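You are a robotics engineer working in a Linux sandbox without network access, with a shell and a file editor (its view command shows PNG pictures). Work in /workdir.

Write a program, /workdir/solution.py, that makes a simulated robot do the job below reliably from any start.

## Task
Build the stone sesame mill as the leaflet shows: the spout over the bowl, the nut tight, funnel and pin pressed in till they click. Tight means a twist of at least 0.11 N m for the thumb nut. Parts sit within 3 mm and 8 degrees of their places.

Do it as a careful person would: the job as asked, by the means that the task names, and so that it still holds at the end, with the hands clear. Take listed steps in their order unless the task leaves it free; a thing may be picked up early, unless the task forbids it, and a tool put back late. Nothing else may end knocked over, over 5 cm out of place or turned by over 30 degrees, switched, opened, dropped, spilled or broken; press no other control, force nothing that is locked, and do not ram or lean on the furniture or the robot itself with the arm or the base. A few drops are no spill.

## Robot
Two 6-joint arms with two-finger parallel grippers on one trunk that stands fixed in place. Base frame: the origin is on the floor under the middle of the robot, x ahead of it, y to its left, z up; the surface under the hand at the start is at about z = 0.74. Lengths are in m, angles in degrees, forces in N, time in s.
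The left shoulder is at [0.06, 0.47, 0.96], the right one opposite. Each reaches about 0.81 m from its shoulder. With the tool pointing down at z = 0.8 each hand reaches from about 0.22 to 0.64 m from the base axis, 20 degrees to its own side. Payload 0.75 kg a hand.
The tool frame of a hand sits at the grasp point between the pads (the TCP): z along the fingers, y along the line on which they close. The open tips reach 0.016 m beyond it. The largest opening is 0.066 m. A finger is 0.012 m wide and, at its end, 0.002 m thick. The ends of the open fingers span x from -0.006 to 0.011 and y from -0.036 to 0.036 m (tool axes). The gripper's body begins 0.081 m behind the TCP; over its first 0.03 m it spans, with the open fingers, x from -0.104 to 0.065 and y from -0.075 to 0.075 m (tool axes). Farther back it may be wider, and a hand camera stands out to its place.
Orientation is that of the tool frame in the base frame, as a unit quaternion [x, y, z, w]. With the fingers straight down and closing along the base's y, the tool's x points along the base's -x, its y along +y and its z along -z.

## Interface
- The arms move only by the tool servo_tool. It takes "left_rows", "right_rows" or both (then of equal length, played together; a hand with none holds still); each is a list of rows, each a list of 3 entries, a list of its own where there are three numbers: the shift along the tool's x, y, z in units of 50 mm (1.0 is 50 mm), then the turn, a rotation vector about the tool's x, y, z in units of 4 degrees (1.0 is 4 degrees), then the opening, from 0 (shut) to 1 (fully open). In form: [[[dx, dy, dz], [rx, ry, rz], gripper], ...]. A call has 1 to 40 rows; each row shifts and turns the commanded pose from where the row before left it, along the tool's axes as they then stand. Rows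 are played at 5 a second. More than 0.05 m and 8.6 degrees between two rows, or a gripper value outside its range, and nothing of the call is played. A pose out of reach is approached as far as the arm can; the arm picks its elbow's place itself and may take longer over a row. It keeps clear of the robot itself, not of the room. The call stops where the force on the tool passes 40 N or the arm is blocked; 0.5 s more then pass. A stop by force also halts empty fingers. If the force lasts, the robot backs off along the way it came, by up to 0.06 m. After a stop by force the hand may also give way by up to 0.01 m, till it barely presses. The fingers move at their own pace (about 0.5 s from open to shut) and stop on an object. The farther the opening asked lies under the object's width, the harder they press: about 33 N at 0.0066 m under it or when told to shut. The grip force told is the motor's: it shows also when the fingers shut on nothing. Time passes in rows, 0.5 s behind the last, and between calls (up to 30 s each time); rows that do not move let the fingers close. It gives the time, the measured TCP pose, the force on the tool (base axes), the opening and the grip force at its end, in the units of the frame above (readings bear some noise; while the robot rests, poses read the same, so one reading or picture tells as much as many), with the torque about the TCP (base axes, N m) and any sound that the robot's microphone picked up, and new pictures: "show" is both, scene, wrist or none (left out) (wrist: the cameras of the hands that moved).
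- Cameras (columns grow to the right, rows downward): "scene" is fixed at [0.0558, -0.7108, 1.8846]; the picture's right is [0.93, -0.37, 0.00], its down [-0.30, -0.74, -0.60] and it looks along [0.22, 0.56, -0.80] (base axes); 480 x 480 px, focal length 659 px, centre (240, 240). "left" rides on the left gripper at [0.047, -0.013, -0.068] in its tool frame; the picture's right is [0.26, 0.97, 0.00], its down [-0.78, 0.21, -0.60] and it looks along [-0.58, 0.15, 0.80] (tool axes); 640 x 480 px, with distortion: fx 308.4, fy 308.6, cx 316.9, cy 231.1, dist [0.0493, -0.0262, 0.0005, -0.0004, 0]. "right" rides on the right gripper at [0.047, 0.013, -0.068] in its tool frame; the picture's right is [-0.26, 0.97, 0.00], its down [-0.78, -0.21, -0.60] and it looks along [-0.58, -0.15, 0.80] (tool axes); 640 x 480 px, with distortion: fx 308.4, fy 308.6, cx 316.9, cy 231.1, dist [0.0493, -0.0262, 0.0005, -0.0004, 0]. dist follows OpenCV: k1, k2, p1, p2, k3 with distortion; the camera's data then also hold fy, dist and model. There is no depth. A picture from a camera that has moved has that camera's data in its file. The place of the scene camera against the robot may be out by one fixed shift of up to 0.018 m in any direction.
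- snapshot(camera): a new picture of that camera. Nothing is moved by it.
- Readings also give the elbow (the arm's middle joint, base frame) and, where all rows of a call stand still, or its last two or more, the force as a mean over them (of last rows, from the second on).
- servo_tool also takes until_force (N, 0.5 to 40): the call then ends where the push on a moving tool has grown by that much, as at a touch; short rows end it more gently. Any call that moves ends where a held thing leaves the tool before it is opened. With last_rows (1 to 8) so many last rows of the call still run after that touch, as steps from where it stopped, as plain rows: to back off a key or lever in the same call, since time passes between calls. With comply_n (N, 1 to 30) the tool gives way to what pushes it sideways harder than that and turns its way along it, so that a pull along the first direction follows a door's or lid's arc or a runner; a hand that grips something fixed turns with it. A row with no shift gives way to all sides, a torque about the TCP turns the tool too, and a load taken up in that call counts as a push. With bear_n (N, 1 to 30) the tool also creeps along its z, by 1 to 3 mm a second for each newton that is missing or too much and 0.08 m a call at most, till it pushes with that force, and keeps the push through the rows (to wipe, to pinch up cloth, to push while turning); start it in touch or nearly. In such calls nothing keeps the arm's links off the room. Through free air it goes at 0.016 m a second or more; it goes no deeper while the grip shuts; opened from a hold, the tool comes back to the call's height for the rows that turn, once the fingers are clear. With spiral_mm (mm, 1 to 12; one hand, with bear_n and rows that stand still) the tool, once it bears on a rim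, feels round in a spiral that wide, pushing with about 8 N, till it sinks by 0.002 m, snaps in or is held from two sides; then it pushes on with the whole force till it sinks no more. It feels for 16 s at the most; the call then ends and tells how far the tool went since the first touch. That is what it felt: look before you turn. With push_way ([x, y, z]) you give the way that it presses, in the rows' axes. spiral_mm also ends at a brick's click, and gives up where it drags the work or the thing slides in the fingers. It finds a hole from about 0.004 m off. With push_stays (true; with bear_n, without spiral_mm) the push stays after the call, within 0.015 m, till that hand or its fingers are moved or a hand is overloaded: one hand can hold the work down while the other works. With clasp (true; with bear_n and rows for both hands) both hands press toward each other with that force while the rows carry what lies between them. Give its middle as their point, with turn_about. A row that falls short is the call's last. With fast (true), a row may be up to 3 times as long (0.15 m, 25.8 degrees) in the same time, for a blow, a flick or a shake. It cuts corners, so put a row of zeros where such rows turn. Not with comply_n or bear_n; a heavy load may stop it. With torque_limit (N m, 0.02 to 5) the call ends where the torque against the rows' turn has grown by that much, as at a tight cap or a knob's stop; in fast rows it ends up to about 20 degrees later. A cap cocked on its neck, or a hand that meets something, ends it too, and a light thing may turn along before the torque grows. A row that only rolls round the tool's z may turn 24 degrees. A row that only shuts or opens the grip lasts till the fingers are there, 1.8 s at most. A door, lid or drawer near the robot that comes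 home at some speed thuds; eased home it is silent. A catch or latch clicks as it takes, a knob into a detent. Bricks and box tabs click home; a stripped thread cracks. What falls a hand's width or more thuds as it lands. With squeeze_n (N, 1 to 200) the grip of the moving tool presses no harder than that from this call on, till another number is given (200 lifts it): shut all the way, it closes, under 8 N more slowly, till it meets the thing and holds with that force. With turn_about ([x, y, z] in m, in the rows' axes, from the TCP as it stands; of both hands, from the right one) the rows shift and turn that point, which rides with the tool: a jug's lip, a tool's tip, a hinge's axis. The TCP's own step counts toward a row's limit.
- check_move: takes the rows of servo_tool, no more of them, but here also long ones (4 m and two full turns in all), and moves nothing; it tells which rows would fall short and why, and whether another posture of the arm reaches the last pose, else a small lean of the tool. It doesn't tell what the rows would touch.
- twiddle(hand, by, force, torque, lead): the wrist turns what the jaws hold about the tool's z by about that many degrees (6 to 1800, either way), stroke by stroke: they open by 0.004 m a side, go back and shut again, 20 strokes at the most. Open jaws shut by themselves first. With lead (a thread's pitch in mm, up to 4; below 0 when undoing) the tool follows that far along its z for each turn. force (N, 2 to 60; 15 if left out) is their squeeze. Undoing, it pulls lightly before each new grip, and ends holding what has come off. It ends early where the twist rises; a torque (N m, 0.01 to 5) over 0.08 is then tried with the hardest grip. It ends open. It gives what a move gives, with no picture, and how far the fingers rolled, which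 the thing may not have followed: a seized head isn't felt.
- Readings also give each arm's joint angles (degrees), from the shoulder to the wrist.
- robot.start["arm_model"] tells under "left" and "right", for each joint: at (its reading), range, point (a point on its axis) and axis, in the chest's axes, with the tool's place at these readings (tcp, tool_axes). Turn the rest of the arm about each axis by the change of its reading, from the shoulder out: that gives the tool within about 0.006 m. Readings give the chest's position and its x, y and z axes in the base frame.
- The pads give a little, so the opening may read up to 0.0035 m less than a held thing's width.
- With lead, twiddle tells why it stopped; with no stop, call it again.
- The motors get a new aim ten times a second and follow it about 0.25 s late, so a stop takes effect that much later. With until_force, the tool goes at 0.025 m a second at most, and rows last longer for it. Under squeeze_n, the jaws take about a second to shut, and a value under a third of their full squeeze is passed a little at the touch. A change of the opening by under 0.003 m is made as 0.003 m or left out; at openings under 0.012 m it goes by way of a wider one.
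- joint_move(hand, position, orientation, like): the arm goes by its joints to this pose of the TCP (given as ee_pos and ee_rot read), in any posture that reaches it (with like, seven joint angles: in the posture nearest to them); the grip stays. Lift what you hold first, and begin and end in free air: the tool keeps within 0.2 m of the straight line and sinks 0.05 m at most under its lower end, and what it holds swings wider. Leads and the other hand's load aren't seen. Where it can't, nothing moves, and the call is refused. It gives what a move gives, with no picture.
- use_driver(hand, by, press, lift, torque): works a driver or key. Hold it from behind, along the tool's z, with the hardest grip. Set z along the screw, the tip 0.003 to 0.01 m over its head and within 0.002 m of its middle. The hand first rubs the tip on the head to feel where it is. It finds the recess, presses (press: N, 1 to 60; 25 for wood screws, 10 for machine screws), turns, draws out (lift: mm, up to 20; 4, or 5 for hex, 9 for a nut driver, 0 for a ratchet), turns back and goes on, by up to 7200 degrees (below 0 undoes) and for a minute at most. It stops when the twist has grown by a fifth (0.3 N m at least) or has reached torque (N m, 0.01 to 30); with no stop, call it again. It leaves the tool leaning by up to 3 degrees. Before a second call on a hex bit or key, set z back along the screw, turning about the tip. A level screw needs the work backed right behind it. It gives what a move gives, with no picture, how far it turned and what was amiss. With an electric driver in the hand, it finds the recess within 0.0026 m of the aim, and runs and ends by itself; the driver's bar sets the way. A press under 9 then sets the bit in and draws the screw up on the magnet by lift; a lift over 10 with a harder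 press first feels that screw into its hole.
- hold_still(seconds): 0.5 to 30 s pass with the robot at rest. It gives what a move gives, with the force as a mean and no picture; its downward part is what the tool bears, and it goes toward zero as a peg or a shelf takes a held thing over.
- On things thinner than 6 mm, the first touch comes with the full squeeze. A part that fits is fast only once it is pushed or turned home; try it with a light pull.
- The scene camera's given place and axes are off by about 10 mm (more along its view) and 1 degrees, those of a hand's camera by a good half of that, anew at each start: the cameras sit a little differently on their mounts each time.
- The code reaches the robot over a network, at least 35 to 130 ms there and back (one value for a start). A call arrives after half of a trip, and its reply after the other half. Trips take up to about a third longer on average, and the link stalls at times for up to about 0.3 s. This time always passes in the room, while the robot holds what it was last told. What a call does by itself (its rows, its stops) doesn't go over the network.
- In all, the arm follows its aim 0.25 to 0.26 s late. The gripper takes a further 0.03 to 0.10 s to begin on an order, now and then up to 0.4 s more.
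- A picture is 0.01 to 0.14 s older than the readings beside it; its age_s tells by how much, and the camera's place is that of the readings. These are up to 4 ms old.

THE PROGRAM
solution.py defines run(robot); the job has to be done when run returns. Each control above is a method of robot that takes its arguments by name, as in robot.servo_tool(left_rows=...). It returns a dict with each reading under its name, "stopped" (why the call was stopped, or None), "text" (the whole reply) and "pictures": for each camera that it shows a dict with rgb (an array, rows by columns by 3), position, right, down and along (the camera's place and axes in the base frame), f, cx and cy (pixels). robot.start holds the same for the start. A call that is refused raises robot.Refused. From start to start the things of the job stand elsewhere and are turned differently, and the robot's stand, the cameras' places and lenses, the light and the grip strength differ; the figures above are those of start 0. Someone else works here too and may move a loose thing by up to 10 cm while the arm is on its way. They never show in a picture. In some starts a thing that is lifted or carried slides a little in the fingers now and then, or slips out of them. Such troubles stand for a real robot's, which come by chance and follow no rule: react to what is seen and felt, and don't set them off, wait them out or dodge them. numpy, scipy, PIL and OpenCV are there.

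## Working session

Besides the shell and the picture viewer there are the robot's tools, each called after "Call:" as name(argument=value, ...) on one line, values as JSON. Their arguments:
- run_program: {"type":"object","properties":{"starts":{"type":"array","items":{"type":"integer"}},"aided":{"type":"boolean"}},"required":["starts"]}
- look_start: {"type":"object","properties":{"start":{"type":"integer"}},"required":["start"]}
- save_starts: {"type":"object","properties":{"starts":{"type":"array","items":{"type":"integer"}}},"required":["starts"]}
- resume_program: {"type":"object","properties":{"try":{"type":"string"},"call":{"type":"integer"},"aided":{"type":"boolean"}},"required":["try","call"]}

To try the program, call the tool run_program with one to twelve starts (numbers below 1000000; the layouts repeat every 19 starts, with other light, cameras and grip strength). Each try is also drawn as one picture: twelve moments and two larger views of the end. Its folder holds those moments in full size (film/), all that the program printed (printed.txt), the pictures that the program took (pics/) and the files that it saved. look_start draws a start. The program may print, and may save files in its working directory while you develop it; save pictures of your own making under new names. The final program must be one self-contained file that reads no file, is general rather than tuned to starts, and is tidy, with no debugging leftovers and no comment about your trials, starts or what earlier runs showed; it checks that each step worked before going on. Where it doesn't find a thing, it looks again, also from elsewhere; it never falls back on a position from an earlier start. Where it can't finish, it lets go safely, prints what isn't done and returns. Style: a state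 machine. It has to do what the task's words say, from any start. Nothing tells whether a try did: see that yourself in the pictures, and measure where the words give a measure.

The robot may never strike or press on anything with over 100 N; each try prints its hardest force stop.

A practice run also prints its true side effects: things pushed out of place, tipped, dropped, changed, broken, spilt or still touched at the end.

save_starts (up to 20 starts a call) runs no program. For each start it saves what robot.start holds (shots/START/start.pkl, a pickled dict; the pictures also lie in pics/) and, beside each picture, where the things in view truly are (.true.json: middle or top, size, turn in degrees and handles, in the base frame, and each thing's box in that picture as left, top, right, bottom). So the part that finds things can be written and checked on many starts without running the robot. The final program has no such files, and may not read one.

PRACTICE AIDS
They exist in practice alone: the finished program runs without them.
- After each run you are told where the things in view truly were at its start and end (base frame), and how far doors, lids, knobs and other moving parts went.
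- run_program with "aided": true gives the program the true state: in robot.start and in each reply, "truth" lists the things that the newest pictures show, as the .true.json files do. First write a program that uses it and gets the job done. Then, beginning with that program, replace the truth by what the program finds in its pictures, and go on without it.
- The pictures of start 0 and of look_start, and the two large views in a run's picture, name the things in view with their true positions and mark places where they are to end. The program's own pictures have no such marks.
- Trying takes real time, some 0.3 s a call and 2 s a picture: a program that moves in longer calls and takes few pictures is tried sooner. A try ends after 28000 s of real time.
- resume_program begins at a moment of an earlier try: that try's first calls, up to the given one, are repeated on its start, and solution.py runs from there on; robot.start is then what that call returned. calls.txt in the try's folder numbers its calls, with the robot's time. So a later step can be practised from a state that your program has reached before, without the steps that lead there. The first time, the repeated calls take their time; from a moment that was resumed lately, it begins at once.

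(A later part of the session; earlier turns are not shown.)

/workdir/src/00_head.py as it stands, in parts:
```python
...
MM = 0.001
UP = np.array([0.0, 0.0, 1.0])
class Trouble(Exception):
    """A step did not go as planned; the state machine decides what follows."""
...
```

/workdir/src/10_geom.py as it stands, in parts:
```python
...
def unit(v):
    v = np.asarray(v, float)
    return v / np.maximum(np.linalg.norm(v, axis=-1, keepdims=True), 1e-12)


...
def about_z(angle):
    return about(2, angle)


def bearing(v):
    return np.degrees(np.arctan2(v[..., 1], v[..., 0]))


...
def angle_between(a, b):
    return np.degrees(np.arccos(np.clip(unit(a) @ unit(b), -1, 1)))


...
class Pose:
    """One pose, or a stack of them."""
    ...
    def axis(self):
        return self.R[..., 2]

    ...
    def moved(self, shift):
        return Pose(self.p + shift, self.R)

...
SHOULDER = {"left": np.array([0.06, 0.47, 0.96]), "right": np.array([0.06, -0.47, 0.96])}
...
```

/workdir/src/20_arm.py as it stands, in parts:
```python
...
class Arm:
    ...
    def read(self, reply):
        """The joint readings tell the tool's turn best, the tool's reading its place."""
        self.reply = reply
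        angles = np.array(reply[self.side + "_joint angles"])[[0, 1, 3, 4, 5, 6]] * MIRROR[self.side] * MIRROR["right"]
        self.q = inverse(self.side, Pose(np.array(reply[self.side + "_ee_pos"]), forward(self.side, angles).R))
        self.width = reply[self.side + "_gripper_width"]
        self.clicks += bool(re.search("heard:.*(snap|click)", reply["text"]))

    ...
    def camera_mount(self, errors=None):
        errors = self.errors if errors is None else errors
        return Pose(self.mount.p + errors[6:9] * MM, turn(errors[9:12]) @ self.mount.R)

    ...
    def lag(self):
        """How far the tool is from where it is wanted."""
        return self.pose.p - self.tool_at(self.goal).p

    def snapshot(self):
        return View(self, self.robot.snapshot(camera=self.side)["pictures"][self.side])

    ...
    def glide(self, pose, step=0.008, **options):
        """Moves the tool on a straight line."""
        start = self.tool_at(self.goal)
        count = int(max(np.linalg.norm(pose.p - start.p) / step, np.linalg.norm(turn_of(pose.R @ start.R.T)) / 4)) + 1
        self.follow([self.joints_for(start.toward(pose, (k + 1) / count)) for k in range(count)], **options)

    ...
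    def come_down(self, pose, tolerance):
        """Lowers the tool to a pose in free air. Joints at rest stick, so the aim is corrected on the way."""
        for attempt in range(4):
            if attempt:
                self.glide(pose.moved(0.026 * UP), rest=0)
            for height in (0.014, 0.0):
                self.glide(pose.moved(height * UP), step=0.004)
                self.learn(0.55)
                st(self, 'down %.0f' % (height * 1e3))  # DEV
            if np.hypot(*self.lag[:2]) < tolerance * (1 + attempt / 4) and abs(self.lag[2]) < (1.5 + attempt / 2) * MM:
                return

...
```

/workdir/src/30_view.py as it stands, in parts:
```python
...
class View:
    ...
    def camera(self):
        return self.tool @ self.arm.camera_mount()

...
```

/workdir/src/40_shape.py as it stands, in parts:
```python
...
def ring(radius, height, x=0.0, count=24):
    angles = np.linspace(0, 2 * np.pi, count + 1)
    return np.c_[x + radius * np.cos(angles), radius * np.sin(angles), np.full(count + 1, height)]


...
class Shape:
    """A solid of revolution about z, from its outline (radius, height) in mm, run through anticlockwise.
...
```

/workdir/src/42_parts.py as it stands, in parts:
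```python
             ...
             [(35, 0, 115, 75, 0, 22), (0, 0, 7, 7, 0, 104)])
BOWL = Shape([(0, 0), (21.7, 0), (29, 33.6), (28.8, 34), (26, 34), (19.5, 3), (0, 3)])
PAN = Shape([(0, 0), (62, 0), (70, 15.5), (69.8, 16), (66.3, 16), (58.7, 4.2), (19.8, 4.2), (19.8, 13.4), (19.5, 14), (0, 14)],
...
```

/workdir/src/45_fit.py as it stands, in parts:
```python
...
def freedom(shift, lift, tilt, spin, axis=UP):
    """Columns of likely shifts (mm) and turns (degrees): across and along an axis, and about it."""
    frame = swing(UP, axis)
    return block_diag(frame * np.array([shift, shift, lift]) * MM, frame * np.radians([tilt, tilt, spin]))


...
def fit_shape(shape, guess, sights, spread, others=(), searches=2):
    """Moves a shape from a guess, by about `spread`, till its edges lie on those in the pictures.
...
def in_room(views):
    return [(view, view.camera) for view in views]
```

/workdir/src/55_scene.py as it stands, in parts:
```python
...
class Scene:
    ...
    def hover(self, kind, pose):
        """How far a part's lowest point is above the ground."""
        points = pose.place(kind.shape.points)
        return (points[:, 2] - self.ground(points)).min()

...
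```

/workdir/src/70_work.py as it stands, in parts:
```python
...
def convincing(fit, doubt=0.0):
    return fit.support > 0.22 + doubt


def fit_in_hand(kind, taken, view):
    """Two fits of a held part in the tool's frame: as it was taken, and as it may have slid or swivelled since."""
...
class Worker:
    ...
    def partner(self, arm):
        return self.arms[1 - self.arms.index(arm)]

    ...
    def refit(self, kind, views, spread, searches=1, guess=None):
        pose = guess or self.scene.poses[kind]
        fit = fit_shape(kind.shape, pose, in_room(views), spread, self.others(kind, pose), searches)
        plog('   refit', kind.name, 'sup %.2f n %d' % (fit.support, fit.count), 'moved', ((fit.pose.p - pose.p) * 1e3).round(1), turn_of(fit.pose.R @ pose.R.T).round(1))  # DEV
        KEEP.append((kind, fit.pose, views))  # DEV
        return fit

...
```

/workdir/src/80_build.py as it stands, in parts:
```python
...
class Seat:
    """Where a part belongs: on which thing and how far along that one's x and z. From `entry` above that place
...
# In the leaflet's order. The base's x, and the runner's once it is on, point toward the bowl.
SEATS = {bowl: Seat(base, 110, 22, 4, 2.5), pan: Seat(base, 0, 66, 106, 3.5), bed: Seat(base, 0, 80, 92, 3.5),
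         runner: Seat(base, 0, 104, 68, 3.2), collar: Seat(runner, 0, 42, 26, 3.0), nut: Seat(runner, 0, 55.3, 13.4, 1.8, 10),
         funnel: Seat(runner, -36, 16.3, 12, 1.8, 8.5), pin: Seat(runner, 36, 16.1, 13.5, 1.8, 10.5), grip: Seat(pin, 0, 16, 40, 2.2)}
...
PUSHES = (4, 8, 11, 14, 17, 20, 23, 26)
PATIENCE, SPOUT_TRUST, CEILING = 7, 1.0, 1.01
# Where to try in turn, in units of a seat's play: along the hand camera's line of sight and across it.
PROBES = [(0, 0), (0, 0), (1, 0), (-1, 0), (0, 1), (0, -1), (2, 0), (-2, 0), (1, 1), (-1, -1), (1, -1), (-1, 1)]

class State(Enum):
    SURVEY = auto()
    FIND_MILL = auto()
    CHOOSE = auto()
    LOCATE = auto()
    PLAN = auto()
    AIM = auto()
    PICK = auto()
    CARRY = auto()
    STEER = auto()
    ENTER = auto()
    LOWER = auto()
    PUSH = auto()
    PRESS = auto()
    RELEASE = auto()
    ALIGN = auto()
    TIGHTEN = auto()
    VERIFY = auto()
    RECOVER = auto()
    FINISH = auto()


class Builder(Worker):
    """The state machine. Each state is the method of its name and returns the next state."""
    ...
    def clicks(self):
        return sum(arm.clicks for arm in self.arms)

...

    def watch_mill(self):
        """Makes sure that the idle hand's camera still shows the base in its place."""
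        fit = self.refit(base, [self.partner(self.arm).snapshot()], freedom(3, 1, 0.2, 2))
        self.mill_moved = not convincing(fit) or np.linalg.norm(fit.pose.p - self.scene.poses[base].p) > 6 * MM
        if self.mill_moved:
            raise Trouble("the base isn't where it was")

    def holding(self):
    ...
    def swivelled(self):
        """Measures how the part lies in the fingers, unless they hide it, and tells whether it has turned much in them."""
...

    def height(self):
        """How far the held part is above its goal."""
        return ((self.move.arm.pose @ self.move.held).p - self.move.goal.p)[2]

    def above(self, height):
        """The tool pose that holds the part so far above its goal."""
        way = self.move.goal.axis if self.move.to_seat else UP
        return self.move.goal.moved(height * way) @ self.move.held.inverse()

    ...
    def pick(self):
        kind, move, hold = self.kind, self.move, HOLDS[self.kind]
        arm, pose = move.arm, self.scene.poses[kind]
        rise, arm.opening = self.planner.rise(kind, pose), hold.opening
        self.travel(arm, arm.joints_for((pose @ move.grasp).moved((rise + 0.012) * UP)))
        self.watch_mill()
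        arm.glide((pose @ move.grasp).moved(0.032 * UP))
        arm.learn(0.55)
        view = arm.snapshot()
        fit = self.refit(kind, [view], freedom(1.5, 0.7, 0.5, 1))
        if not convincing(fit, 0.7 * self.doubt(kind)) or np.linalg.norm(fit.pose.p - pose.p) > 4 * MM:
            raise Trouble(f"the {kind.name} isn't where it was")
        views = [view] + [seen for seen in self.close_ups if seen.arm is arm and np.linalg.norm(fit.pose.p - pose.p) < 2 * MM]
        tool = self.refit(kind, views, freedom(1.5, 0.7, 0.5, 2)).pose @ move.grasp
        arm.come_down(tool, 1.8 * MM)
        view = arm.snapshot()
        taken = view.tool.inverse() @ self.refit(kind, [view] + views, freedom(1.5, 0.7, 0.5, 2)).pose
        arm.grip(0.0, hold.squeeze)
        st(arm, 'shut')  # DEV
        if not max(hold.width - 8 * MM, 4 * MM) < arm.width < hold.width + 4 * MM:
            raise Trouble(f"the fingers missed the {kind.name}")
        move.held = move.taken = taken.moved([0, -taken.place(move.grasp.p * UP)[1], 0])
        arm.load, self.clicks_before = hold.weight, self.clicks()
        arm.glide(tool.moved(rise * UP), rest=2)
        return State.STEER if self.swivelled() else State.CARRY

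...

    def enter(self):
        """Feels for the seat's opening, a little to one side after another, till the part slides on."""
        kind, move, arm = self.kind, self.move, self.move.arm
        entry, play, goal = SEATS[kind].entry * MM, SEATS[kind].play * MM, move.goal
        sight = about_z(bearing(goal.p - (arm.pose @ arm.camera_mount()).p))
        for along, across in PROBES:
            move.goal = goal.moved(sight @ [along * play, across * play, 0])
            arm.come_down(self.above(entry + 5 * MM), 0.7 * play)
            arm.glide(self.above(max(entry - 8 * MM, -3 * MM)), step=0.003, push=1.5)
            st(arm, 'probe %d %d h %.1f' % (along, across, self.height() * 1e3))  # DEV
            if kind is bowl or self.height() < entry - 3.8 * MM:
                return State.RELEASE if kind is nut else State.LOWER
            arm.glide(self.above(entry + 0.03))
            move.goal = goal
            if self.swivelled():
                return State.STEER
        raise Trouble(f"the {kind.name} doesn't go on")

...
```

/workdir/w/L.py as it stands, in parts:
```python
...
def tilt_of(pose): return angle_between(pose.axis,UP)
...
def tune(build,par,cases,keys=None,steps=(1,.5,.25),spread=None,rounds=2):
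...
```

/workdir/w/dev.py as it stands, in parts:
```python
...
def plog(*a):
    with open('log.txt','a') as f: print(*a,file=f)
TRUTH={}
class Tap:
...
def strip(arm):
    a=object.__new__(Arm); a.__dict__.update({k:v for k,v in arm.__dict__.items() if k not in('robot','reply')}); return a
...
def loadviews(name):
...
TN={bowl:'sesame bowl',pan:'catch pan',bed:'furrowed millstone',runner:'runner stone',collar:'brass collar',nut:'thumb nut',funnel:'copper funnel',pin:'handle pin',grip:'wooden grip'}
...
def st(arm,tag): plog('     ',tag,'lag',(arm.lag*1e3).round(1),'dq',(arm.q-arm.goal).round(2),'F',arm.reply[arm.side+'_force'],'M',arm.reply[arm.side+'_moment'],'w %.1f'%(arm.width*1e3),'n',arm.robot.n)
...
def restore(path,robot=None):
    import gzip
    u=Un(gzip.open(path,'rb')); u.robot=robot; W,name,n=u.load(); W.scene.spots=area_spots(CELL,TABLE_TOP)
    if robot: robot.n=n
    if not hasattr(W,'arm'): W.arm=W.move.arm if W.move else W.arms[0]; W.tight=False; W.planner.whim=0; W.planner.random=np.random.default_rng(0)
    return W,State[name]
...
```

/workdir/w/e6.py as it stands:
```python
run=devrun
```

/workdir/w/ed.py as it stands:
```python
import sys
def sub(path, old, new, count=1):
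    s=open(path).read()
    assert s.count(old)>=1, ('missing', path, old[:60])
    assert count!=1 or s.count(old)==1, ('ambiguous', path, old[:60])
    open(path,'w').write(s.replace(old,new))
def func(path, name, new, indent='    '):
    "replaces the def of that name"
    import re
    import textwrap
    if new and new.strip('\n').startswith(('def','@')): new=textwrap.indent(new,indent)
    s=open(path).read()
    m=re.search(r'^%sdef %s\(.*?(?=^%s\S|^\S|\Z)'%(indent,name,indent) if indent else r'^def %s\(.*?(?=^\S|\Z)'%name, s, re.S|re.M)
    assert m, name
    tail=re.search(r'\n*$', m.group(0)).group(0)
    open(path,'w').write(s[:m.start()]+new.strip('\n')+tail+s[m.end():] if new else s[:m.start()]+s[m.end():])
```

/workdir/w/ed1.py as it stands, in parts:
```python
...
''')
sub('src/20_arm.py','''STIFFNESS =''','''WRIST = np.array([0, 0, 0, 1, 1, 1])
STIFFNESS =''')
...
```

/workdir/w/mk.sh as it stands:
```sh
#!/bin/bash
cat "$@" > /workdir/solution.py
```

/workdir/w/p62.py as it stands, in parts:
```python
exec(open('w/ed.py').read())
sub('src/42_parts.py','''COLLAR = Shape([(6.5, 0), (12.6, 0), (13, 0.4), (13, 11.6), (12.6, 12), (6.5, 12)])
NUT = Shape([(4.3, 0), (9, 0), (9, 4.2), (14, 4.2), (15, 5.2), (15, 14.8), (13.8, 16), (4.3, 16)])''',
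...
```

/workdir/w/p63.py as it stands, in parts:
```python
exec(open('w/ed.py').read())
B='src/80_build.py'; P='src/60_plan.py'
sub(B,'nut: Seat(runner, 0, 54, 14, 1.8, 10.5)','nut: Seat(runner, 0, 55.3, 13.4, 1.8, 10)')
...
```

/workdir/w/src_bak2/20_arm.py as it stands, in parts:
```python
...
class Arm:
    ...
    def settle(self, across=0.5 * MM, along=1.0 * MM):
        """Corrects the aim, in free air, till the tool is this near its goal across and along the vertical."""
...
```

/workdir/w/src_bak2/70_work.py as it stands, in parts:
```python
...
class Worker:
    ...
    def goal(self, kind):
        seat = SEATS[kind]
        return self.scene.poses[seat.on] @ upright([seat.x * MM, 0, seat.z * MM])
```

```bash
cd /workdir; cat > w/p40.py <<'E'
exec(open('w/ed.py').read())
B='src/80_build.py'
func(B,'watch_mill','''    def watch_mill(self):
        """Makes sure that the idle hand's camera still shows the base in its place, though the other arm may hide much of it."""
        fit = self.refit(base, [self.partner(self.arm).snapshot()], freedom(3, 1, 0.2, 2))
        self.mill_moved = not convincing(fit, -0.03 - 0.05 * self.troubles[self.kind])
        if self.mill_moved:
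            raise Trouble("the base isn't where it was")
''')
sub(B,'''    ENTER = auto()
''','''    SETTLE = auto()
    ENTER = auto()
''')
sub(B,'''        self.watch_mill()
        return State.ENTER
''','''        self.watch_mill()
        return State.SETTLE if kind is bowl else State.ENTER
''')
sub(B,'''    def enter(self):
''','''    def settle(self):
        """Sets the bowl into its ring. Where the foot lands on that, the bowl tips; it is then tried toward where it leans."""
        move, arm, seat = self.move, self.arm, SEATS[bowl]
        for _ in range(6):
            arm.come_down(self.above((seat.entry + 5) * MM), seat.play * MM)
            arm.glide(self.above(-3 * MM), step=0.003, push=1.5)
            view = arm.snapshot()
            move.held = move.taken = fit_in_hand(bowl, move.held, view)[1].pose
            lean = (view.tool @ move.held).axis
            st(arm, 'settle h %.1f lean %s truth %s' % (self.height() * 1e3, np.degrees(lean[:2]).round(1), TRUTH.get('sesame bowl', {}).get('tilt')))  # DEV
            if angle_between(lean, UP) < 2.4:
                return State.RELEASE
            move.goal = move.goal.moved(seat.play * MM * unit(lean * [1, 1, 0]))
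            arm.glide(self.above(0.03))
        raise Trouble("the bowl doesn't go into its ring")

    def enter(self):
''')
sub(B,'Seat(base, 110, 22, 4, 2.5)','Seat(base, 110, 22, 4, 1.5)')
sub(B,'''            arm.glide(self.above(max(entry - 8 * MM, -3 * MM)), step=0.003, push=1.5)''','''            arm.glide(self.above(entry - (8 + arm.load) * MM), step=0.003, push=1.5)''')
sub(B,'if kind is bowl or self.height() < entry - 3.8 * MM:','if self.height() < entry - 3.8 * MM:')
sub(B,'''        arm.load, self.clicks_before = hold.weight, self.clicks()
        arm.glide(tool.moved(rise * UP), rest=2)
''','''        arm.load, self.clicks_before = hold.weight, self.clicks()
        arm.glide(self.drawn_in(tool).moved(rise * UP), rest=2)
''')
sub(B,'''    def height(self):
''','''    def drawn_in(self, tool):
        """Slides a stone that lies too far off to be lifted toward the shoulder; gives the tool's pose after that."""
        pose = self.scene.poses[self.kind]
        way = (SHOULDER[self.arm.side] - pose.p) * [1, 1, 0]
        if self.kind in (bed, runner) and np.linalg.norm(way) > LIFTING_REACH and self.scene.hover(self.kind, pose) < 5 * MM:
            tool = tool.moved(way - LIFTING_REACH * unit(way))
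            self.arm.glide(tool.moved(0.014 * UP), step=0.004)
        return tool

    def height(self):
''')
sub(B,'PATIENCE, SPOUT_TRUST, CEILING = 7, 1.0, 1.01','PATIENCE, SPOUT_TRUST, CEILING, LIFTING_REACH = 7, 1.0, 1.01, 0.61')
sub('src/20_arm.py','abs(self.lag[2]) < (1.5 + attempt / 2) * MM','abs(self.lag[2]) < (1.5 + attempt / 2 + self.load) * MM')
E
python w/p40.py; cat > w/e8.py <<'E'
def experiment(robot):
    robot=Tap(robot); W,state=restore(open(HERE+'resume.txt').read().strip(),robot)
    move,arm=W.move,W.arm; goal=move.goal
    sight=about_z(bearing(goal.p-(arm.pose@arm.camera_mount()).p)); plog('sight',bearing(sight[:,0]))
    for a,c in [(0,0),(1,0),(2,0),(3,0),(-1,0),(-2,0),(0,1.5),(0,3),(0,-1.5),(0,-3),(4,0),(-3,0),(0,0)]:
        move.goal=goal.moved(sight@[a*MM,c*MM,0])
        arm.come_down(W.above(9*MM),1.2*MM); lag=arm.lag@sight*1e3
        v0=arm.snapshot(); f0=fit_in_hand(bowl,move.held,v0)[1]; t0=TRUTH['sesame bowl']['tilt']; c0=TRUTH['sesame bowl']['centre']
        arm.glide(W.above(-3*MM),step=.003,push=1.5)
        view=arm.snapshot(); f=fit_in_hand(bowl,move.held,view)[1]; move.held=move.taken=f.pose
        lean=(view.tool@move.held).axis
        plog('TRY',a,c,'lag',lag.round(1),(arm.lag@sight*1e3).round(1),'before',np.degrees((v0.tool@f0.pose).axis@sight)[:2].round(1),t0,c0,'after',np.degrees(lean@sight)[:2].round(1),'sup %.2f'%f.support,'h %.1f'%(W.height()*1e3),TRUTH['sesame bowl']['tilt'],TRUTH['sesame bowl']['centre'])
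        arm.glide(W.above(.03))
run=experiment
E
echo /workdir/runs/036_start103/ck/77_ENTER_bowl.pkl > w/resume.txt; bash w/mk.sh src/*.py w/dev.py w/e8.py
```

```text
(no output)
```

Call:
resume_program(try="036_start103", call=77, aided=true)

```text
start 103: the program ran to its end; ended at 325 s after 111 calls; force stops 0; side effects: mill bowl is still touched; picture: runs/038_start103/film.png
truly, at the start (base frame, m): mill base middle [0.462, -0.03, 0.826], turned 167.0 degrees; sesame bowl middle [0.346, -0.261, 0.765], turned -137.0 degrees; catch pan middle [0.376, 0.28, 0.756], turned -82.0 degrees; furrowed millstone middle [0.531, 0.411, 0.766], turned -68.0 degrees; runner stone middle [0.513, 0.226, 0.769], turned -82.0 degrees; brass collar middle [0.53, -0.258, 0.754], turned 71.0 degrees; thumb nut middle [0.38, -0.353, 0.756], turned -74.0 degrees; copper funnel middle [0.344, -0.424, 0.76], turned -30.0 degrees; handle pin middle [0.46, -0.366, 0.756], turned 11.0 degrees; mill fittings board middle [0.456, -0.319, 0.751], turned -83.0 degrees; millstone board middle [0.429, 0.276, 0.744], turned -82.0 degrees; sesame mill leaflet middle [0.752, 0.017, 0.873], turned -88.0 degrees
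truly, at the end (base frame, m): mill base middle [0.462, -0.03, 0.826], turned 167.0 degrees; sesame bowl middle [0.392, -0.017, 0.804], turned 138.0 degrees; catch pan middle [0.376, 0.28, 0.756], turned -82.0 degrees; furrowed millstone middle [0.531, 0.411, 0.766], turned -68.0 degrees; runner stone middle [0.513, 0.226, 0.769], turned -82.0 degrees; brass collar middle [0.53, -0.258, 0.754], turned 71.0 degrees; copper funnel middle [0.344, -0.424, 0.76], turned -30.0 degrees; millstone board middle [0.429, 0.276, 0.744], turned -82.0 degrees; mill fittings board middle [0.456, -0.319, 0.751], turned -83.0 degrees; sesame mill leaflet middle [0.752, 0.017, 0.873], turned -88.0 degrees
```

```bash
cd /workdir; grep "TRY\|sight\|call" runs/038*/log.txt | cut -c1-230; echo /workdir/runs/036_start99/ck/78_ENTER_bowl.pkl > w/resume.txt
```

```text
sight -168.06862497714175
TRY 0 0 lag [ 0.5  0.4 -0.6] [ 1.8 -1.   1. ] before [-0.3 -0.4] 1 [0.392, -0.014, 0.788] after [ 4.2 -0.7] sup 0.56 h 0.6 5 [0.391, -0.013, 0.781]
TRY 1 0 lag [-0.3 -0.1  0.8] [ 2.3 -0.8  1.7] before [ 0.4 -0.1] 1 [0.392, -0.013, 0.79] after [ 0.1 -1.5] sup 0.43 h 0.4 4 [0.389, -0.014, 0.78]
TRY 2 0 lag [ 0.3 -1.4  0.4] [ 0.1 -0.4  2.3] before [ 1.8 -1.2] 3 [0.39, -0.012, 0.79] after [-0.1 -2. ] sup 0.55 h -0.4 2 [0.39, -0.013, 0.78]
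TRY 3 0 lag [-0.3 -0.4  1.6] [0.1 0.1 1.9] before [ 0.2 -0.3] 1 [0.39, -0.014, 0.791] after [-0.8 -0.6] sup 0.53 h -1.0 0 [0.389, -0.014, 0.779]
TRY -1 0 lag [-0.3  0.5  0.4] [-2.1 -0.6  4.2] before [0.9 0.3] 2 [0.394, -0.013, 0.79] after [-0.3 -0.4] sup 0.51 h 1.9 0 [0.395, -0.012, 0.782]
TRY -2 0 lag [-1.1  0.   1.2] [-0.4 -0.   4.3] before [0.3 0. ] 1 [0.396, -0.013, 0.79] after [ 0.7 -0.6] sup 0.55 h 1.8 1 [0.393, -0.014, 0.782]
TRY 0 1.5 lag [ 1.1 -0.4  1. ] [-1.3 -0.8  4.7] before [-0.1 -0.2] 0 [0.392, -0.014, 0.79] after [ 0.4 -0.1] sup 0.53 h 1.9 1 [0.393, -0.014, 0.782]
TRY 0 3 lag [-0.5  1.   0.3] [-0.9  0.2  4.5] before [ 0.4 -0. ] 1 [0.394, -0.017, 0.789] after [-0.3 -0.6] sup 0.52 h 1.9 0 [0.394, -0.016, 0.782]
TRY 0 -1.5 lag [ 0.6 -0.6 -0.5] [ 0.4 -0.9  4.1] before [0.7 0. ] 1 [0.392, -0.011, 0.789] after [1.1 0.2] sup 0.63 h 1.3 2 [0.392, -0.011, 0.782]
TRY 0 -3 lag [ 0.5 -1.3 -0.3] [-0.1 -0.5  4.9] before [0.2 0.3] 1 [0.391, -0.009, 0.789] after [ 0.2 -0.1] sup 0.58 h 2.1 1 [0.392, -0.01, 0.782]
TRY 4 0 lag [-0.9  0.7  1.6] [-0.5  1.9  3.7] before [0.4 0.5] 1 [0.39, -0.014, 0.791] after [-4.9 -1.3] sup 0.57 h 1.5 5 [0.389, -0.016, 0.781]
TRY -3 0 lag [-0.7 -0.1  1.7] [-0.1  0.   4.8] before [1.2 0.4] 2 [0.396, -0.012, 0.791] after [-1.  0.] sup 0.58 h 2.2 1 [0.395, -0.013, 0.782]
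TRY 0 0 lag [ 1.  -0.5 -0.2] [-0.1 -0.2  4.7] before [0.2 0.2] 1 [0.391, -0.013, 0.789] after [0.3 0. ] sup 0.54 h 1.8 1 [0.392, -0.013, 0.782]
```

Call:
resume_program(try="036_start99", call=78, aided=true)

```text
start 99: the program ran to its end; ended at 307 s after 105 calls; force stops 0; side effects: mill bowl is still touched; picture: runs/039_start99/film.png
truly, at the start (base frame, m): mill base middle [0.454, 0.062, 0.826], turned -99.0 degrees; sesame bowl middle [0.372, -0.397, 0.757], turned -169.0 degrees; catch pan middle [0.385, 0.338, 0.756], turned -8.0 degrees; furrowed millstone middle [0.629, 0.502, 0.764], turned 23.0 degrees; runner stone middle [0.549, 0.312, 0.769], turned -92.0 degrees; brass collar middle [0.324, 0.107, 0.746], turned 102.0 degrees; wooden grip middle [0.432, -0.309, 0.771], turned -22.0 degrees; thumb nut middle [0.336, -0.139, 0.756], turned -48.0 degrees; copper funnel middle [0.361, -0.225, 0.76], turned -111.0 degrees; handle pin middle [0.411, -0.151, 0.756], turned -120.0 degrees; mill fittings board middle [0.449, -0.208, 0.751], turned -92.0 degrees; millstone board middle [0.476, 0.377, 0.744], turned -92.0 degrees; sesame mill leaflet middle [0.764, 0.068, 0.873], turned -87.0 degrees
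truly, at the end (base frame, m): mill base middle [0.514, 0.083, 0.826], turned -98.0 degrees; sesame bowl middle [0.502, 0.006, 0.806], turned -167.0 degrees; catch pan middle [0.385, 0.338, 0.756], turned -8.0 degrees; furrowed millstone middle [0.629, 0.502, 0.764], turned 23.0 degrees; runner stone middle [0.549, 0.312, 0.769], turned -92.0 degrees; brass collar middle [0.324, 0.107, 0.746], turned 102.0 degrees; wooden grip middle [0.432, -0.309, 0.771], turned -22.0 degrees; thumb nut middle [0.336, -0.139, 0.756], turned -48.0 degrees; copper funnel middle [0.361, -0.225, 0.76], turned -111.0 degrees; handle pin middle [0.411, -0.151, 0.756], turned -120.0 degrees; mill fittings board middle [0.449, -0.208, 0.751], turned -92.0 degrees; sesame mill leaflet middle [0.764, 0.068, 0.873], turned -87.0 degrees; millstone board middle [0.476, 0.377, 0.744], turned -92.0 degrees
```

```bash
cd /workdir; grep "TRY\|sight\|call" runs/039*/log.txt | cut -c1-230
```

```text
sight 54.59326125222482
TRY 0 0 lag [ 0.5 -0.  -0.1] [ 0.3 -0.   2. ] before [-0.1 -0.6] 1 [0.502, 0.009, 0.79] after [ 3.  -1.6] sup 0.46 h 0.6 4 [0.501, 0.009, 0.781]
TRY 1 0 lag [0.1 0.2 0.8] [-1.   0.5  3.4] before [-0.2 -0.1] 0 [0.503, 0.01, 0.79] after [ 4.1 -0.2] sup 0.47 h 1.4 5 [0.501, 0.008, 0.781]
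TRY 2 0 lag [-0.4 -1.3 -0.9] [ 0.1 -0.5  1.6] before [ 0.2 -0.6] 1 [0.504, 0.01, 0.789] after [0.2 0.4] sup 0.41 h -1.0 1 [0.503, 0.01, 0.779]
TRY 3 0 lag [-0.5  1.  -1.5] [ 0.5 -0.   4. ] before [ 1.  -0.7] 1 [0.503, 0.012, 0.788] after [ 4.6 -0.7] sup 0.44 h 2.6 4 [0.503, 0.011, 0.782]
TRY -1 0 lag [ 0.8 -1.2  1.7] [ 1.  -0.2  2.4] before [-0.8 -0.1] 0 [0.504, 0.009, 0.79] after [-0.7 -0.2] sup 0.40 h -1.3 0 [0.503, 0.01, 0.779]
TRY -2 0 lag [ 0.9 -0.6  3. ] [0.3 0.7 3.8] before [-0.5  0. ] 0 [0.502, 0.008, 0.793] after [ 2.9 -0.8] sup 0.46 h 1.9 3 [0.5, 0.008, 0.782]
TRY 0 1.5 lag [-0.1 -0.6 -0.5] [2.4 0.1 4.8] before [ 0.2 -0.3] 0 [0.502, 0.01, 0.788] after [ 2.1 -0.1] sup 0.49 h 2.4 2 [0.502, 0.012, 0.783]
TRY 0 3 lag [ 0.5 -0.2 -0.2] [ 2.1 -0.3  4.7] before [ 0.4 -0.4] 0 [0.501, 0.011, 0.789] after [ 0.3 -0.5] sup 0.51 h 1.7 0 [0.501, 0.013, 0.782]
TRY 0 -1.5 lag [ 0.   0.8 -0.6] [ 0.8 -1.3  1.7] before [-0.1 -0.6] 0 [0.503, 0.009, 0.789] after [ 0.3 -0.4] sup 0.45 h -1.3 0 [0.505, 0.009, 0.779]
TRY 0 -3 lag [ 0.3 -0.7 -0.2] [-0.5 -0.5  1.6] before [-0.1 -0. ] 1 [0.506, 0.007, 0.789] after [ 0.2 -0.4] sup 0.43 h -1.5 0 [0.505, 0.007, 0.779]
TRY 4 0 lag [0.1 0.6 1.4] [1.1 0.6 4.4] before [ 0.3 -0.3] 1 [0.504, 0.011, 0.791] after [-0.2 -0.4] sup 0.48 h 1.6 1 [0.505, 0.012, 0.782]
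TRY -3 0 lag [ 0.2 -1.4  1.4] [ 0.4 -2.1  1.8] before [-0.1 -0.2] 1 [0.502, 0.006, 0.791] after [5.3 1.1] sup 0.48 h -3.8 0 [0.503, 0.006, 0.779]
TRY 0 0 lag [-0.5  0.8 -1.1] [ 0.8 -0.   0.5] before [-4.4 -0.5] 6 [0.501, 0.008, 0.791] after [-1.4 -0.5] sup 0.40 h -1.9 4 [0.502, 0.008, 0.781]
```

```bash
cd /workdir; export OMP_NUM_THREADS=1; cat > w/t39.py <<'E'
exec(open('w/L.py').read())
plog=lambda *a:None
cases=[]
for d in sorted(glob.glob('runs/03[56]_start*')):
    arms,V,D=loadviews(d+'/v.pkl')
    E=[(Pose(*p),[V[i] for i in ix]) for k,p,ix in D['keep'] if k=='bowl' and len(ix)==4]
    if E and tilt_of(E[0][0])<3: cases.append(list(E[0]))
print(len(cases))
def build(ro,ri,h,foot,fl,fz): return Shape([(0,0),(foot,0),(ro,h-.4),(ro-.2,h),(ri,h),(fl,fz),(0,fz)])
par=dict(ro=29,ri=26,h=34,foot=21.7,fl=19.5,fz=3)
def bias(sh):
    out=[]
    for p,vs in cases:
        f=fit_shape(sh,p,in_room(vs),freedom(1.5,1.5,.5,1),(),0); v=vs[0]
        g=fit_shape(sh,f.pose,in_room([v]),freedom(2,2,.5,1),(),0)
        s=about_z(bearing(p.p-v.camera.p)); out.append(np.r_[(g.pose.p-f.pose.p)@s*1e3,f.support,g.support])
    out=np.array(out); print('single-multi',out.mean(0).round(2),out.std(0).round(2))
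bias(build(**par))
par=tune(build,par,cases,steps=(.4,.2),rounds=1)
bias(build(**par))
E
time python w/t39.py
```

```text
23
single-multi [ 0.24  0.01 -0.2   0.49  0.52] [0.32 0.16 0.27 0.07 0.07]
start 0.489
0.530 {'ro': 29, 'ri': 25.6, 'h': 33.2, 'foot': 21.7, 'fl': 19.5, 'fz': 3}
0.538 {'ro': 29, 'ri': 25.8, 'h': 33.4, 'foot': 21.5, 'fl': 19.5, 'fz': 3}
single-multi [-0.05 -0.   -0.03  0.54  0.6 ] [0.36 0.15 0.26 0.07 0.09]
real	0m41.183s
user	0m39.214s
sys	0m1.407s
```

```bash
cd /workdir; cat > w/p41.py <<'E'
exec(open('w/ed.py').read())
B='src/80_build.py'
s=open(B).read(); a=s.index('    def settle(self):'); b=s.index('    def enter(self):'); open(B,'w').write(s[:a]+s[b:])
sub(B,'    SETTLE = auto()\n','')
sub(B,'return State.SETTLE if kind is bowl else State.ENTER','return State.ENTER')
sub(B,'Seat(base, 110, 22, 4, 1.5)','Seat(base, 110, 22, 5, 1.8)')
sub('src/42_parts.py','BOWL = Shape([(0, 0), (21.7, 0), (29, 33.6), (28.8, 34), (26, 34), (19.5, 3), (0, 3)])','BOWL = Shape([(0, 0), (21.5, 0), (29, 33), (28.8, 33.4), (25.8, 33.4), (19.5, 3), (0, 3)])')
func(B,'enter','''    def enter(self):
        """Feels for the seat's opening, a little to one side after another, till the part slides on.
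        The bowl's seat is too shallow to be felt for sure; so in the end the bowl is put down anyway, and looked at."""
        kind, move, arm = self.kind, self.move, self.move.arm
        entry, play, goal = SEATS[kind].entry * MM, SEATS[kind].play * MM, move.goal
        sight = about_z(bearing(goal.p - (arm.pose @ arm.camera_mount()).p))
        for count, (along, across) in enumerate(PROBES, 1):
            move.goal = goal.moved(sight @ [along * play, across * play, 0])
            arm.come_down(self.above(entry + 5 * MM), 0.7 * play)
            arm.glide(self.above(entry - (8 + arm.load) * MM), step=0.003, push=1.5)
            slid_on = not (kind is bowl and self.tipped()) and self.height() < entry - 3.8 * MM
            st(arm, 'probe %d %d h %.1f tilt %.1f truth %s' % (along, across, self.height() * 1e3, angle_between((arm.pose @ move.held).axis, UP), TRUTH.get(TN[kind], {}).get('centre')))  # DEV
            if slid_on or (kind is bowl and count == len(PROBES)):
                return State.RELEASE if kind in (bowl, nut) else State.LOWER
            arm.glide(self.above(entry + 0.03))
            move.goal = goal
            if self.swivelled():
                return State.STEER
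        raise Trouble(f"the {kind.name} doesn't go on")
''')
sub(B,'''    def drawn_in(self, tool):
''','''    def tipped(self):
        """Whether the held part has come to lean, as it does when one side of its foot is held up."""
        view = self.arm.snapshot()
        self.move.held = self.move.taken = fit_in_hand(self.kind, self.move.held, view)[1].pose
        return angle_between((view.tool @ self.move.held).axis, UP) > 2.4

    def drawn_in(self, tool):
''')
sub(B,'(1, -1), (-1, 1)]','(1, -1), (-1, 1), (0, 0)]')
E
python w/p41.py; echo /workdir/runs/036_start101/ck/248_PLAN_furrowed.pkl > w/resume.txt; cat > w/e9.py <<'E'
_choose=Builder.choose
def choose(W):
    return None if len(W.built)>=STOP else _choose(W)
Builder.choose=choose
STOP=4
E
bash w/mk.sh src/*.py w/dev.py w/e9.py; grep -n "def hover" -A12 src/55_scene.py
```

```text
40:    def hover(self, kind, pose):
41-        """How far a part's lowest point is above the ground."""
42-        points = pose.place(kind.shape.points)
43-        return (points[:, 2] - self.ground(points)).min()
44-
45-    def distances(self, point):
46-        return np.linalg.norm(self.spots[..., :2] - point[:2], axis=-1)
47-
48-    def map_table(self, mosaic):
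49-        """The table is the hull of the largest stretch of plain grey."""
50-        plain = (mosaic.chance(TABLE_TONE, {}) > 0.5) & (np.hypot(*mosaic.edges) < 0.3)
51-        labels, _ = ndimage.label(cv2.morphologyEx(np.uint8(plain), cv2.MORPH_OPEN, disc(4 * MM)))
52-        sizes = np.bincount(labels.ravel())[1:]
```

Call:
resume_program(try="036_start101", call=248, aided=true)

```text
start 101: the program crashed; ended at 478 s after 0 calls; force stops 0; side effects: none; picture: runs/040_start101/film.png
truly, at the start (base frame, m): mill base middle [0.505, -0.018, 0.826], turned -14.0 degrees; sesame bowl middle [0.504, -0.425, 0.757], turned -180.0 degrees; catch pan middle [0.43, 0.386, 0.756], turned 173.0 degrees; furrowed millstone middle [0.629, 0.439, 0.763], turned -84.0 degrees; runner stone middle [0.61, 0.264, 0.769], turned 88.0 degrees; brass collar middle [0.387, -0.439, 0.746], turned 104.0 degrees; wooden grip middle [0.472, -0.349, 0.771], turned 24.0 degrees; thumb nut middle [0.348, -0.305, 0.748], turned 76.0 degrees; copper funnel middle [0.612, -0.193, 0.76], turned 105.0 degrees; handle pin middle [0.465, -0.262, 0.756], turned 50.0 degrees; millstone board middle [0.513, 0.285, 0.744], turned -91.0 degrees; mill fittings board middle [0.505, -0.265, 0.751], turned -90.0 degrees
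truly, at the end (base frame, m): mill base middle [0.505, -0.018, 0.826], turned -14.0 degrees; sesame bowl middle [0.578, -0.036, 0.779], turned -170.0 degrees; catch pan middle [0.485, -0.013, 0.814], turned -13.0 degrees; furrowed millstone middle [0.709, 0.47, 0.758], turned -101.0 degrees; runner stone middle [0.61, 0.264, 0.769], turned 88.0 degrees; brass collar middle [0.387, -0.439, 0.746], turned 104.0 degrees; wooden grip middle [0.472, -0.349, 0.771], turned 24.0 degrees; thumb nut middle [0.348, -0.305, 0.748], turned 76.0 degrees; copper funnel middle [0.612, -0.193, 0.76], turned 105.0 degrees; handle pin middle [0.465, -0.262, 0.756], turned 50.0 degrees; millstone board middle [0.513, 0.285, 0.744], turned -91.0 degrees; mill fittings board middle [0.505, -0.265, 0.751], turned -90.0 degrees
Traceback (most recent call last):
KeyError: 'run'
```

```bash
cd /workdir; cut -c1-210 runs/040_start101/log.txt | grep -v refit | head -64; cat src/55_scene.py
```

```text
# ---------------------------------------------------------------- what stands where

LEAFLET_SLOPE, LEAFLET_WIDTH = 1.73, 0.43
# The robot itself: how far the trunk extends ahead and aside, and the columns under the shoulders.
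TRUNK, COLUMN_RADIUS, REACH = (0.17, 0.3), 0.09, 0.73


def disc(radius):
    return cv2.getStructuringElement(cv2.MORPH_ELLIPSE, (2 * round(radius / CELL) + 1,) * 2)


class Scene:
    """The poses of the things, the extent of the table and the height of whatever else stands about."""

    def __init__(self):
        self.poses = {}
        self.spots = area_spots(CELL, TABLE_TOP)
        self.table = np.ones(self.spots.shape[:2], bool)
        self.clutter = np.zeros(self.spots.shape[:2], np.float32)

    @property
    def boards(self):
        return {kind: self.poses[kind] for kind in (fittings_board, stone_board) if kind in self.poses}

    def supposing(self, kind, pose):
        """A copy of the scene with one thing put elsewhere, or left out."""
        other = copy.copy(self)
        other.poses = {k: p for k, p in {**self.poses, kind: pose}.items() if p is not None}
        return other

    def ground(self, points):
        """The height of the table or the board under each point."""
        tops = [np.where(on_slab(kind, pose, points), pose.p[2] + 8 * MM, 0.0) for kind, pose in self.boards.items()]
        return np.max(tops + [np.full(points.shape[:-1], self.level)], 0)

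    @property
    def level(self):
        return np.median([self.poses[kind].p[2] for kind in FIXED if kind in self.poses] or [TABLE_TOP])

    def hover(self, kind, pose):
        """How far a part's lowest point is above the ground."""
        points = pose.place(kind.shape.points)
        return (points[:, 2] - self.ground(points)).min()

    def distances(self, point):
        return np.linalg.norm(self.spots[..., :2] - point[:2], axis=-1)

    def map_table(self, mosaic):
        """The table is the hull of the largest stretch of plain grey."""
        plain = (mosaic.chance(TABLE_TONE, {}) > 0.5) & (np.hypot(*mosaic.edges) < 0.3)
        labels, _ = ndimage.label(cv2.morphologyEx(np.uint8(plain), cv2.MORPH_OPEN, disc(4 * MM)))
        sizes = np.bincount(labels.ravel())[1:]
        cells = np.argwhere(np.isin(labels, 1 + np.flatnonzero(sizes > 0.15 * sizes.max())))
        hull = cv2.fillConvexPoly(np.zeros(plain.shape, np.uint8), cv2.convexHull(np.int32(cells[:, ::-1])), 1)
        self.table = cv2.dilate(hull, disc(6 * MM)) > 0

    def map_clutter(self, marks):
        """Raises a slope under each leaflet that the surface marks show, and a wall beside the table."""
        beside = (cv2.dilate(np.uint8(self.table), disc(15 * MM)) == 0) & (self.spots[..., 0] > 0.3)
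        self.clutter = np.where(beside, 0.81, 0.0)
        marks = marks[(marks[:, 2] > 0.8) & (marks[:, 2] < 1.05) & (marks[:, 0] > 0.5) & (marks[:, 0] < 1.0)]
        marks = marks[np.linalg.norm((marks - self.poses[base].p)[:, :2], axis=1) > 0.06]
        while len(marks) >= 12:
            frames = about_z(np.arange(-40.0, 41.0))
            feet = frames[:, :2, 0] @ marks[:, :2].T - (marks[:, 2] - TABLE_TOP) / LEAFLET_SLOPE
            votes = np.array([(np.abs(row[:, None] - row) < 4 * MM).sum(1) for row in feet])
            best, mark = np.unravel_index(votes.argmax(), votes.shape)
            if votes.max() < 12:
                break
            across = (marks @ frames[best])[:, 1]
            on_sheet = across[np.abs(feet[best] - feet[best, mark]) < 4 * MM]
            first, last = np.percentile(on_sheet[np.abs(on_sheet - np.median(on_sheet)) < 0.3], [2, 98])
            low, high = min(last - LEAFLET_WIDTH, first) - 0.02, max(first + LEAFLET_WIDTH, last) + 0.02
            depth, side, _ = np.moveaxis(self.spots @ frames[best], -1, 0)
            slope = TABLE_TOP + np.minimum(LEAFLET_SLOPE * (depth - feet[best, mark] + 3 * MM), 0.3)
            self.clutter = np.maximum(self.clutter, slope * (side > low) * (side < high))
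            marks = marks[(across < first - 0.08) | (across > last + 0.08)]

    def gaps(self, points):
        """Distances from points to the nearest obstacle, up to some centimetres."""
        gaps = np.minimum(points[:, 2] - self.level, 0.5 * (points[:, 2] - self.clutter[cells_of(points)]))
        gaps = np.minimum(gaps, np.maximum(points[:, 0] - TRUNK[0], np.abs(points[:, 1]) - TRUNK[1]))
        for shoulder in SHOULDER.values():
            gaps = np.minimum(gaps, np.hypot(*(points - shoulder)[:, :2].T) - COLUMN_RADIUS)
        for kind, pose in self.poses.items():
            size = np.hypot(kind.shape.extent, kind.shape.height / 2) + 0.025
            top = max(pose.p[2], pose.place([0, 0, kind.shape.height])[2]) + 0.05
            near = np.flatnonzero(points[:, 2] < top)
            near = near[(np.abs(points[near, :2] - middle_of(kind, pose)[:2]) < size).all(1)]
            gaps[near] = np.minimum(gaps[near], kind.shape.gap(pose.local(points[near])))
        return gaps

    def clearance(self, poses, cloud):
        """For each of a stack of poses, the room left round a cloud of points (x, y, z, margin) that rides on it."""
        points = poses.place(cloud[:, :3])
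        return (self.gaps(points.reshape(-1, 3)).reshape(points.shape[:2]) - cloud[:, 3]).min(1)

    def lodgings(self, kind, point):
        """How a flat part would lie at places round a point: on what is there, and as low as it can."""
        near = self.distances(point) < kind.shape.extent + 0.05
        relief, rest = np.full(near.shape, self.level), self.supposing(kind, None)
        for level in self.level + np.arange(0, 0.18, 2 * MM):
            inside = rest.gaps(self.spots[near] * [1, 1, 0] + level * UP) < 0.5 * MM
            relief[near] = np.where(inside, level, relief[near])
        rotations = np.array([about_z(heading) @ about_y(tilt) for tilt in range(0, 50, 4) for heading in range(0, 360, 20)])
        poses = Pose(-rotations[..., 2] * kind.shape.height / 2, rotations)
        clouds = poses.place(kind.shape.points[np.hypot(*kind.shape.points.T[:2]) <= kind.shape.radius])
        for shift in itertools.product(np.arange(-33, 34, 11) * MM, repeat=2):
            middle = np.r_[point[:2] + shift, 0]
            heights = (relief[cells_of(clouds + middle)] - clouds[..., 2]).max(1)
            yield poses[heights.argmin()].moved(middle + heights.min() * UP)

    def room_for(self, kind):
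        """The cells in which the middle of a thing may lie, given where the others are."""
        in_reach = np.min([self.distances(shoulder) for shoulder in SHOULDER.values()], 0) < REACH
        allowed = self.table & in_reach & (self.clutter < TABLE_TOP + 0.015)
        for other, pose in self.poses.items():
            if other is not kind and other in FIXED and (kind in FIXED or other is base):
                allowed &= ~on_slab(other, pose, self.spots, 0.05 if kind in FIXED else 0.0)
            elif other is not kind and other in LOOSE and kind in LOOSE:
                allowed &= self.distances(middle_of(other, pose)) > other.shape.radius + 0.5 * kind.shape.radius
        return allowed

    def free_spots(self, kind, arms):
        """Places on flat ground with room for a part, the roomiest and the handiest for these arms first."""
        ground = self.ground(self.spots)
        taken = self.supposing(kind, None).gaps(np.dstack([self.spots[..., :2], ground + 6 * MM]).reshape(-1, 3)) < 2 * MM
        room = ndimage.distance_transform_edt(np.pad(self.table & ~taken.reshape(ground.shape), 1))[1:-1, 1:-1] * CELL
        step = ndimage.distance_transform_edt(ndimage.morphological_gradient(ground, 3) < 4 * MM) * CELL
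        size = max(kind.shape.radius, kind.shape.height / 2)
        foot = size if kind.tilts[0] else kind.shape.outline[1, 0]
        strain = np.max([np.abs(self.distances(SHOULDER[arm.side]) - 0.42) for arm in arms], 0)
        merit = np.minimum(room - size, 0.06) - 0.1 * self.distances(self.poses[base].p) - 0.5 * np.maximum(strain - 0.12, 0)
        merit[(room < size + 5 * MM) | (step < foot + 5 * MM)] = -1
        spots = []
        while len(spots) < 6 and merit.max() > -1:
            spots.append(self.spots[np.unravel_index(merit.argmax(), merit.shape)])
            merit[self.distances(spots[-1]) < 0.07] = -1
        return spots

cut: runs/040_start101/log.txt: No such file or directory
```

```bash
cd /workdir; bash w/mk.sh src/*.py w/dev.py w/e9.py w/e6.py
```

```text
(no output)
```

Call:
resume_program(try="036_start101", call=248, aided=true)

```text
start 101: the program ran to its end; ended at 626 s after 82 calls; force stops 0; side effects: none; picture: runs/041_start101/film.png
truly, at the start (base frame, m): mill base middle [0.505, -0.018, 0.826], turned -14.0 degrees; sesame bowl middle [0.504, -0.425, 0.757], turned -180.0 degrees; catch pan middle [0.43, 0.386, 0.756], turned 173.0 degrees; furrowed millstone middle [0.629, 0.439, 0.763], turned -84.0 degrees; runner stone middle [0.61, 0.264, 0.769], turned 88.0 degrees; brass collar middle [0.387, -0.439, 0.746], turned 104.0 degrees; wooden grip middle [0.472, -0.349, 0.771], turned 24.0 degrees; thumb nut middle [0.348, -0.305, 0.748], turned 76.0 degrees; copper funnel middle [0.612, -0.193, 0.76], turned 105.0 degrees; handle pin middle [0.465, -0.262, 0.756], turned 50.0 degrees; millstone board middle [0.513, 0.285, 0.744], turned -91.0 degrees; mill fittings board middle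 [0.505, -0.265, 0.751], turned -90.0 degrees
truly, at the end (base frame, m): mill base middle [0.505, -0.018, 0.826], turned -14.0 degrees; sesame bowl middle [0.578, -0.036, 0.779], turned -170.0 degrees; catch pan middle [0.485, -0.013, 0.814], turned -13.0 degrees; furrowed millstone middle [0.471, -0.009, 0.838], turned 163.0 degrees; runner stone middle [0.47, -0.01, 0.865], turned -14.0 degrees; brass collar middle [0.387, -0.439, 0.746], turned 104.0 degrees; wooden grip middle [0.472, -0.349, 0.771], turned 24.0 degrees; thumb nut middle [0.348, -0.305, 0.748], turned 76.0 degrees; copper funnel middle [0.612, -0.193, 0.76], turned 105.0 degrees; handle pin middle [0.465, -0.262, 0.756], turned 50.0 degrees; mill fittings board middle [0.505, -0.265, 0.751], turned -90.0 degrees; sesame mill leaflet middle [0.817, 0.02, 0.873], turned -78.0 degrees; millstone board middle [0.513, 0.285, 0.744], turned -91.0 degrees
```

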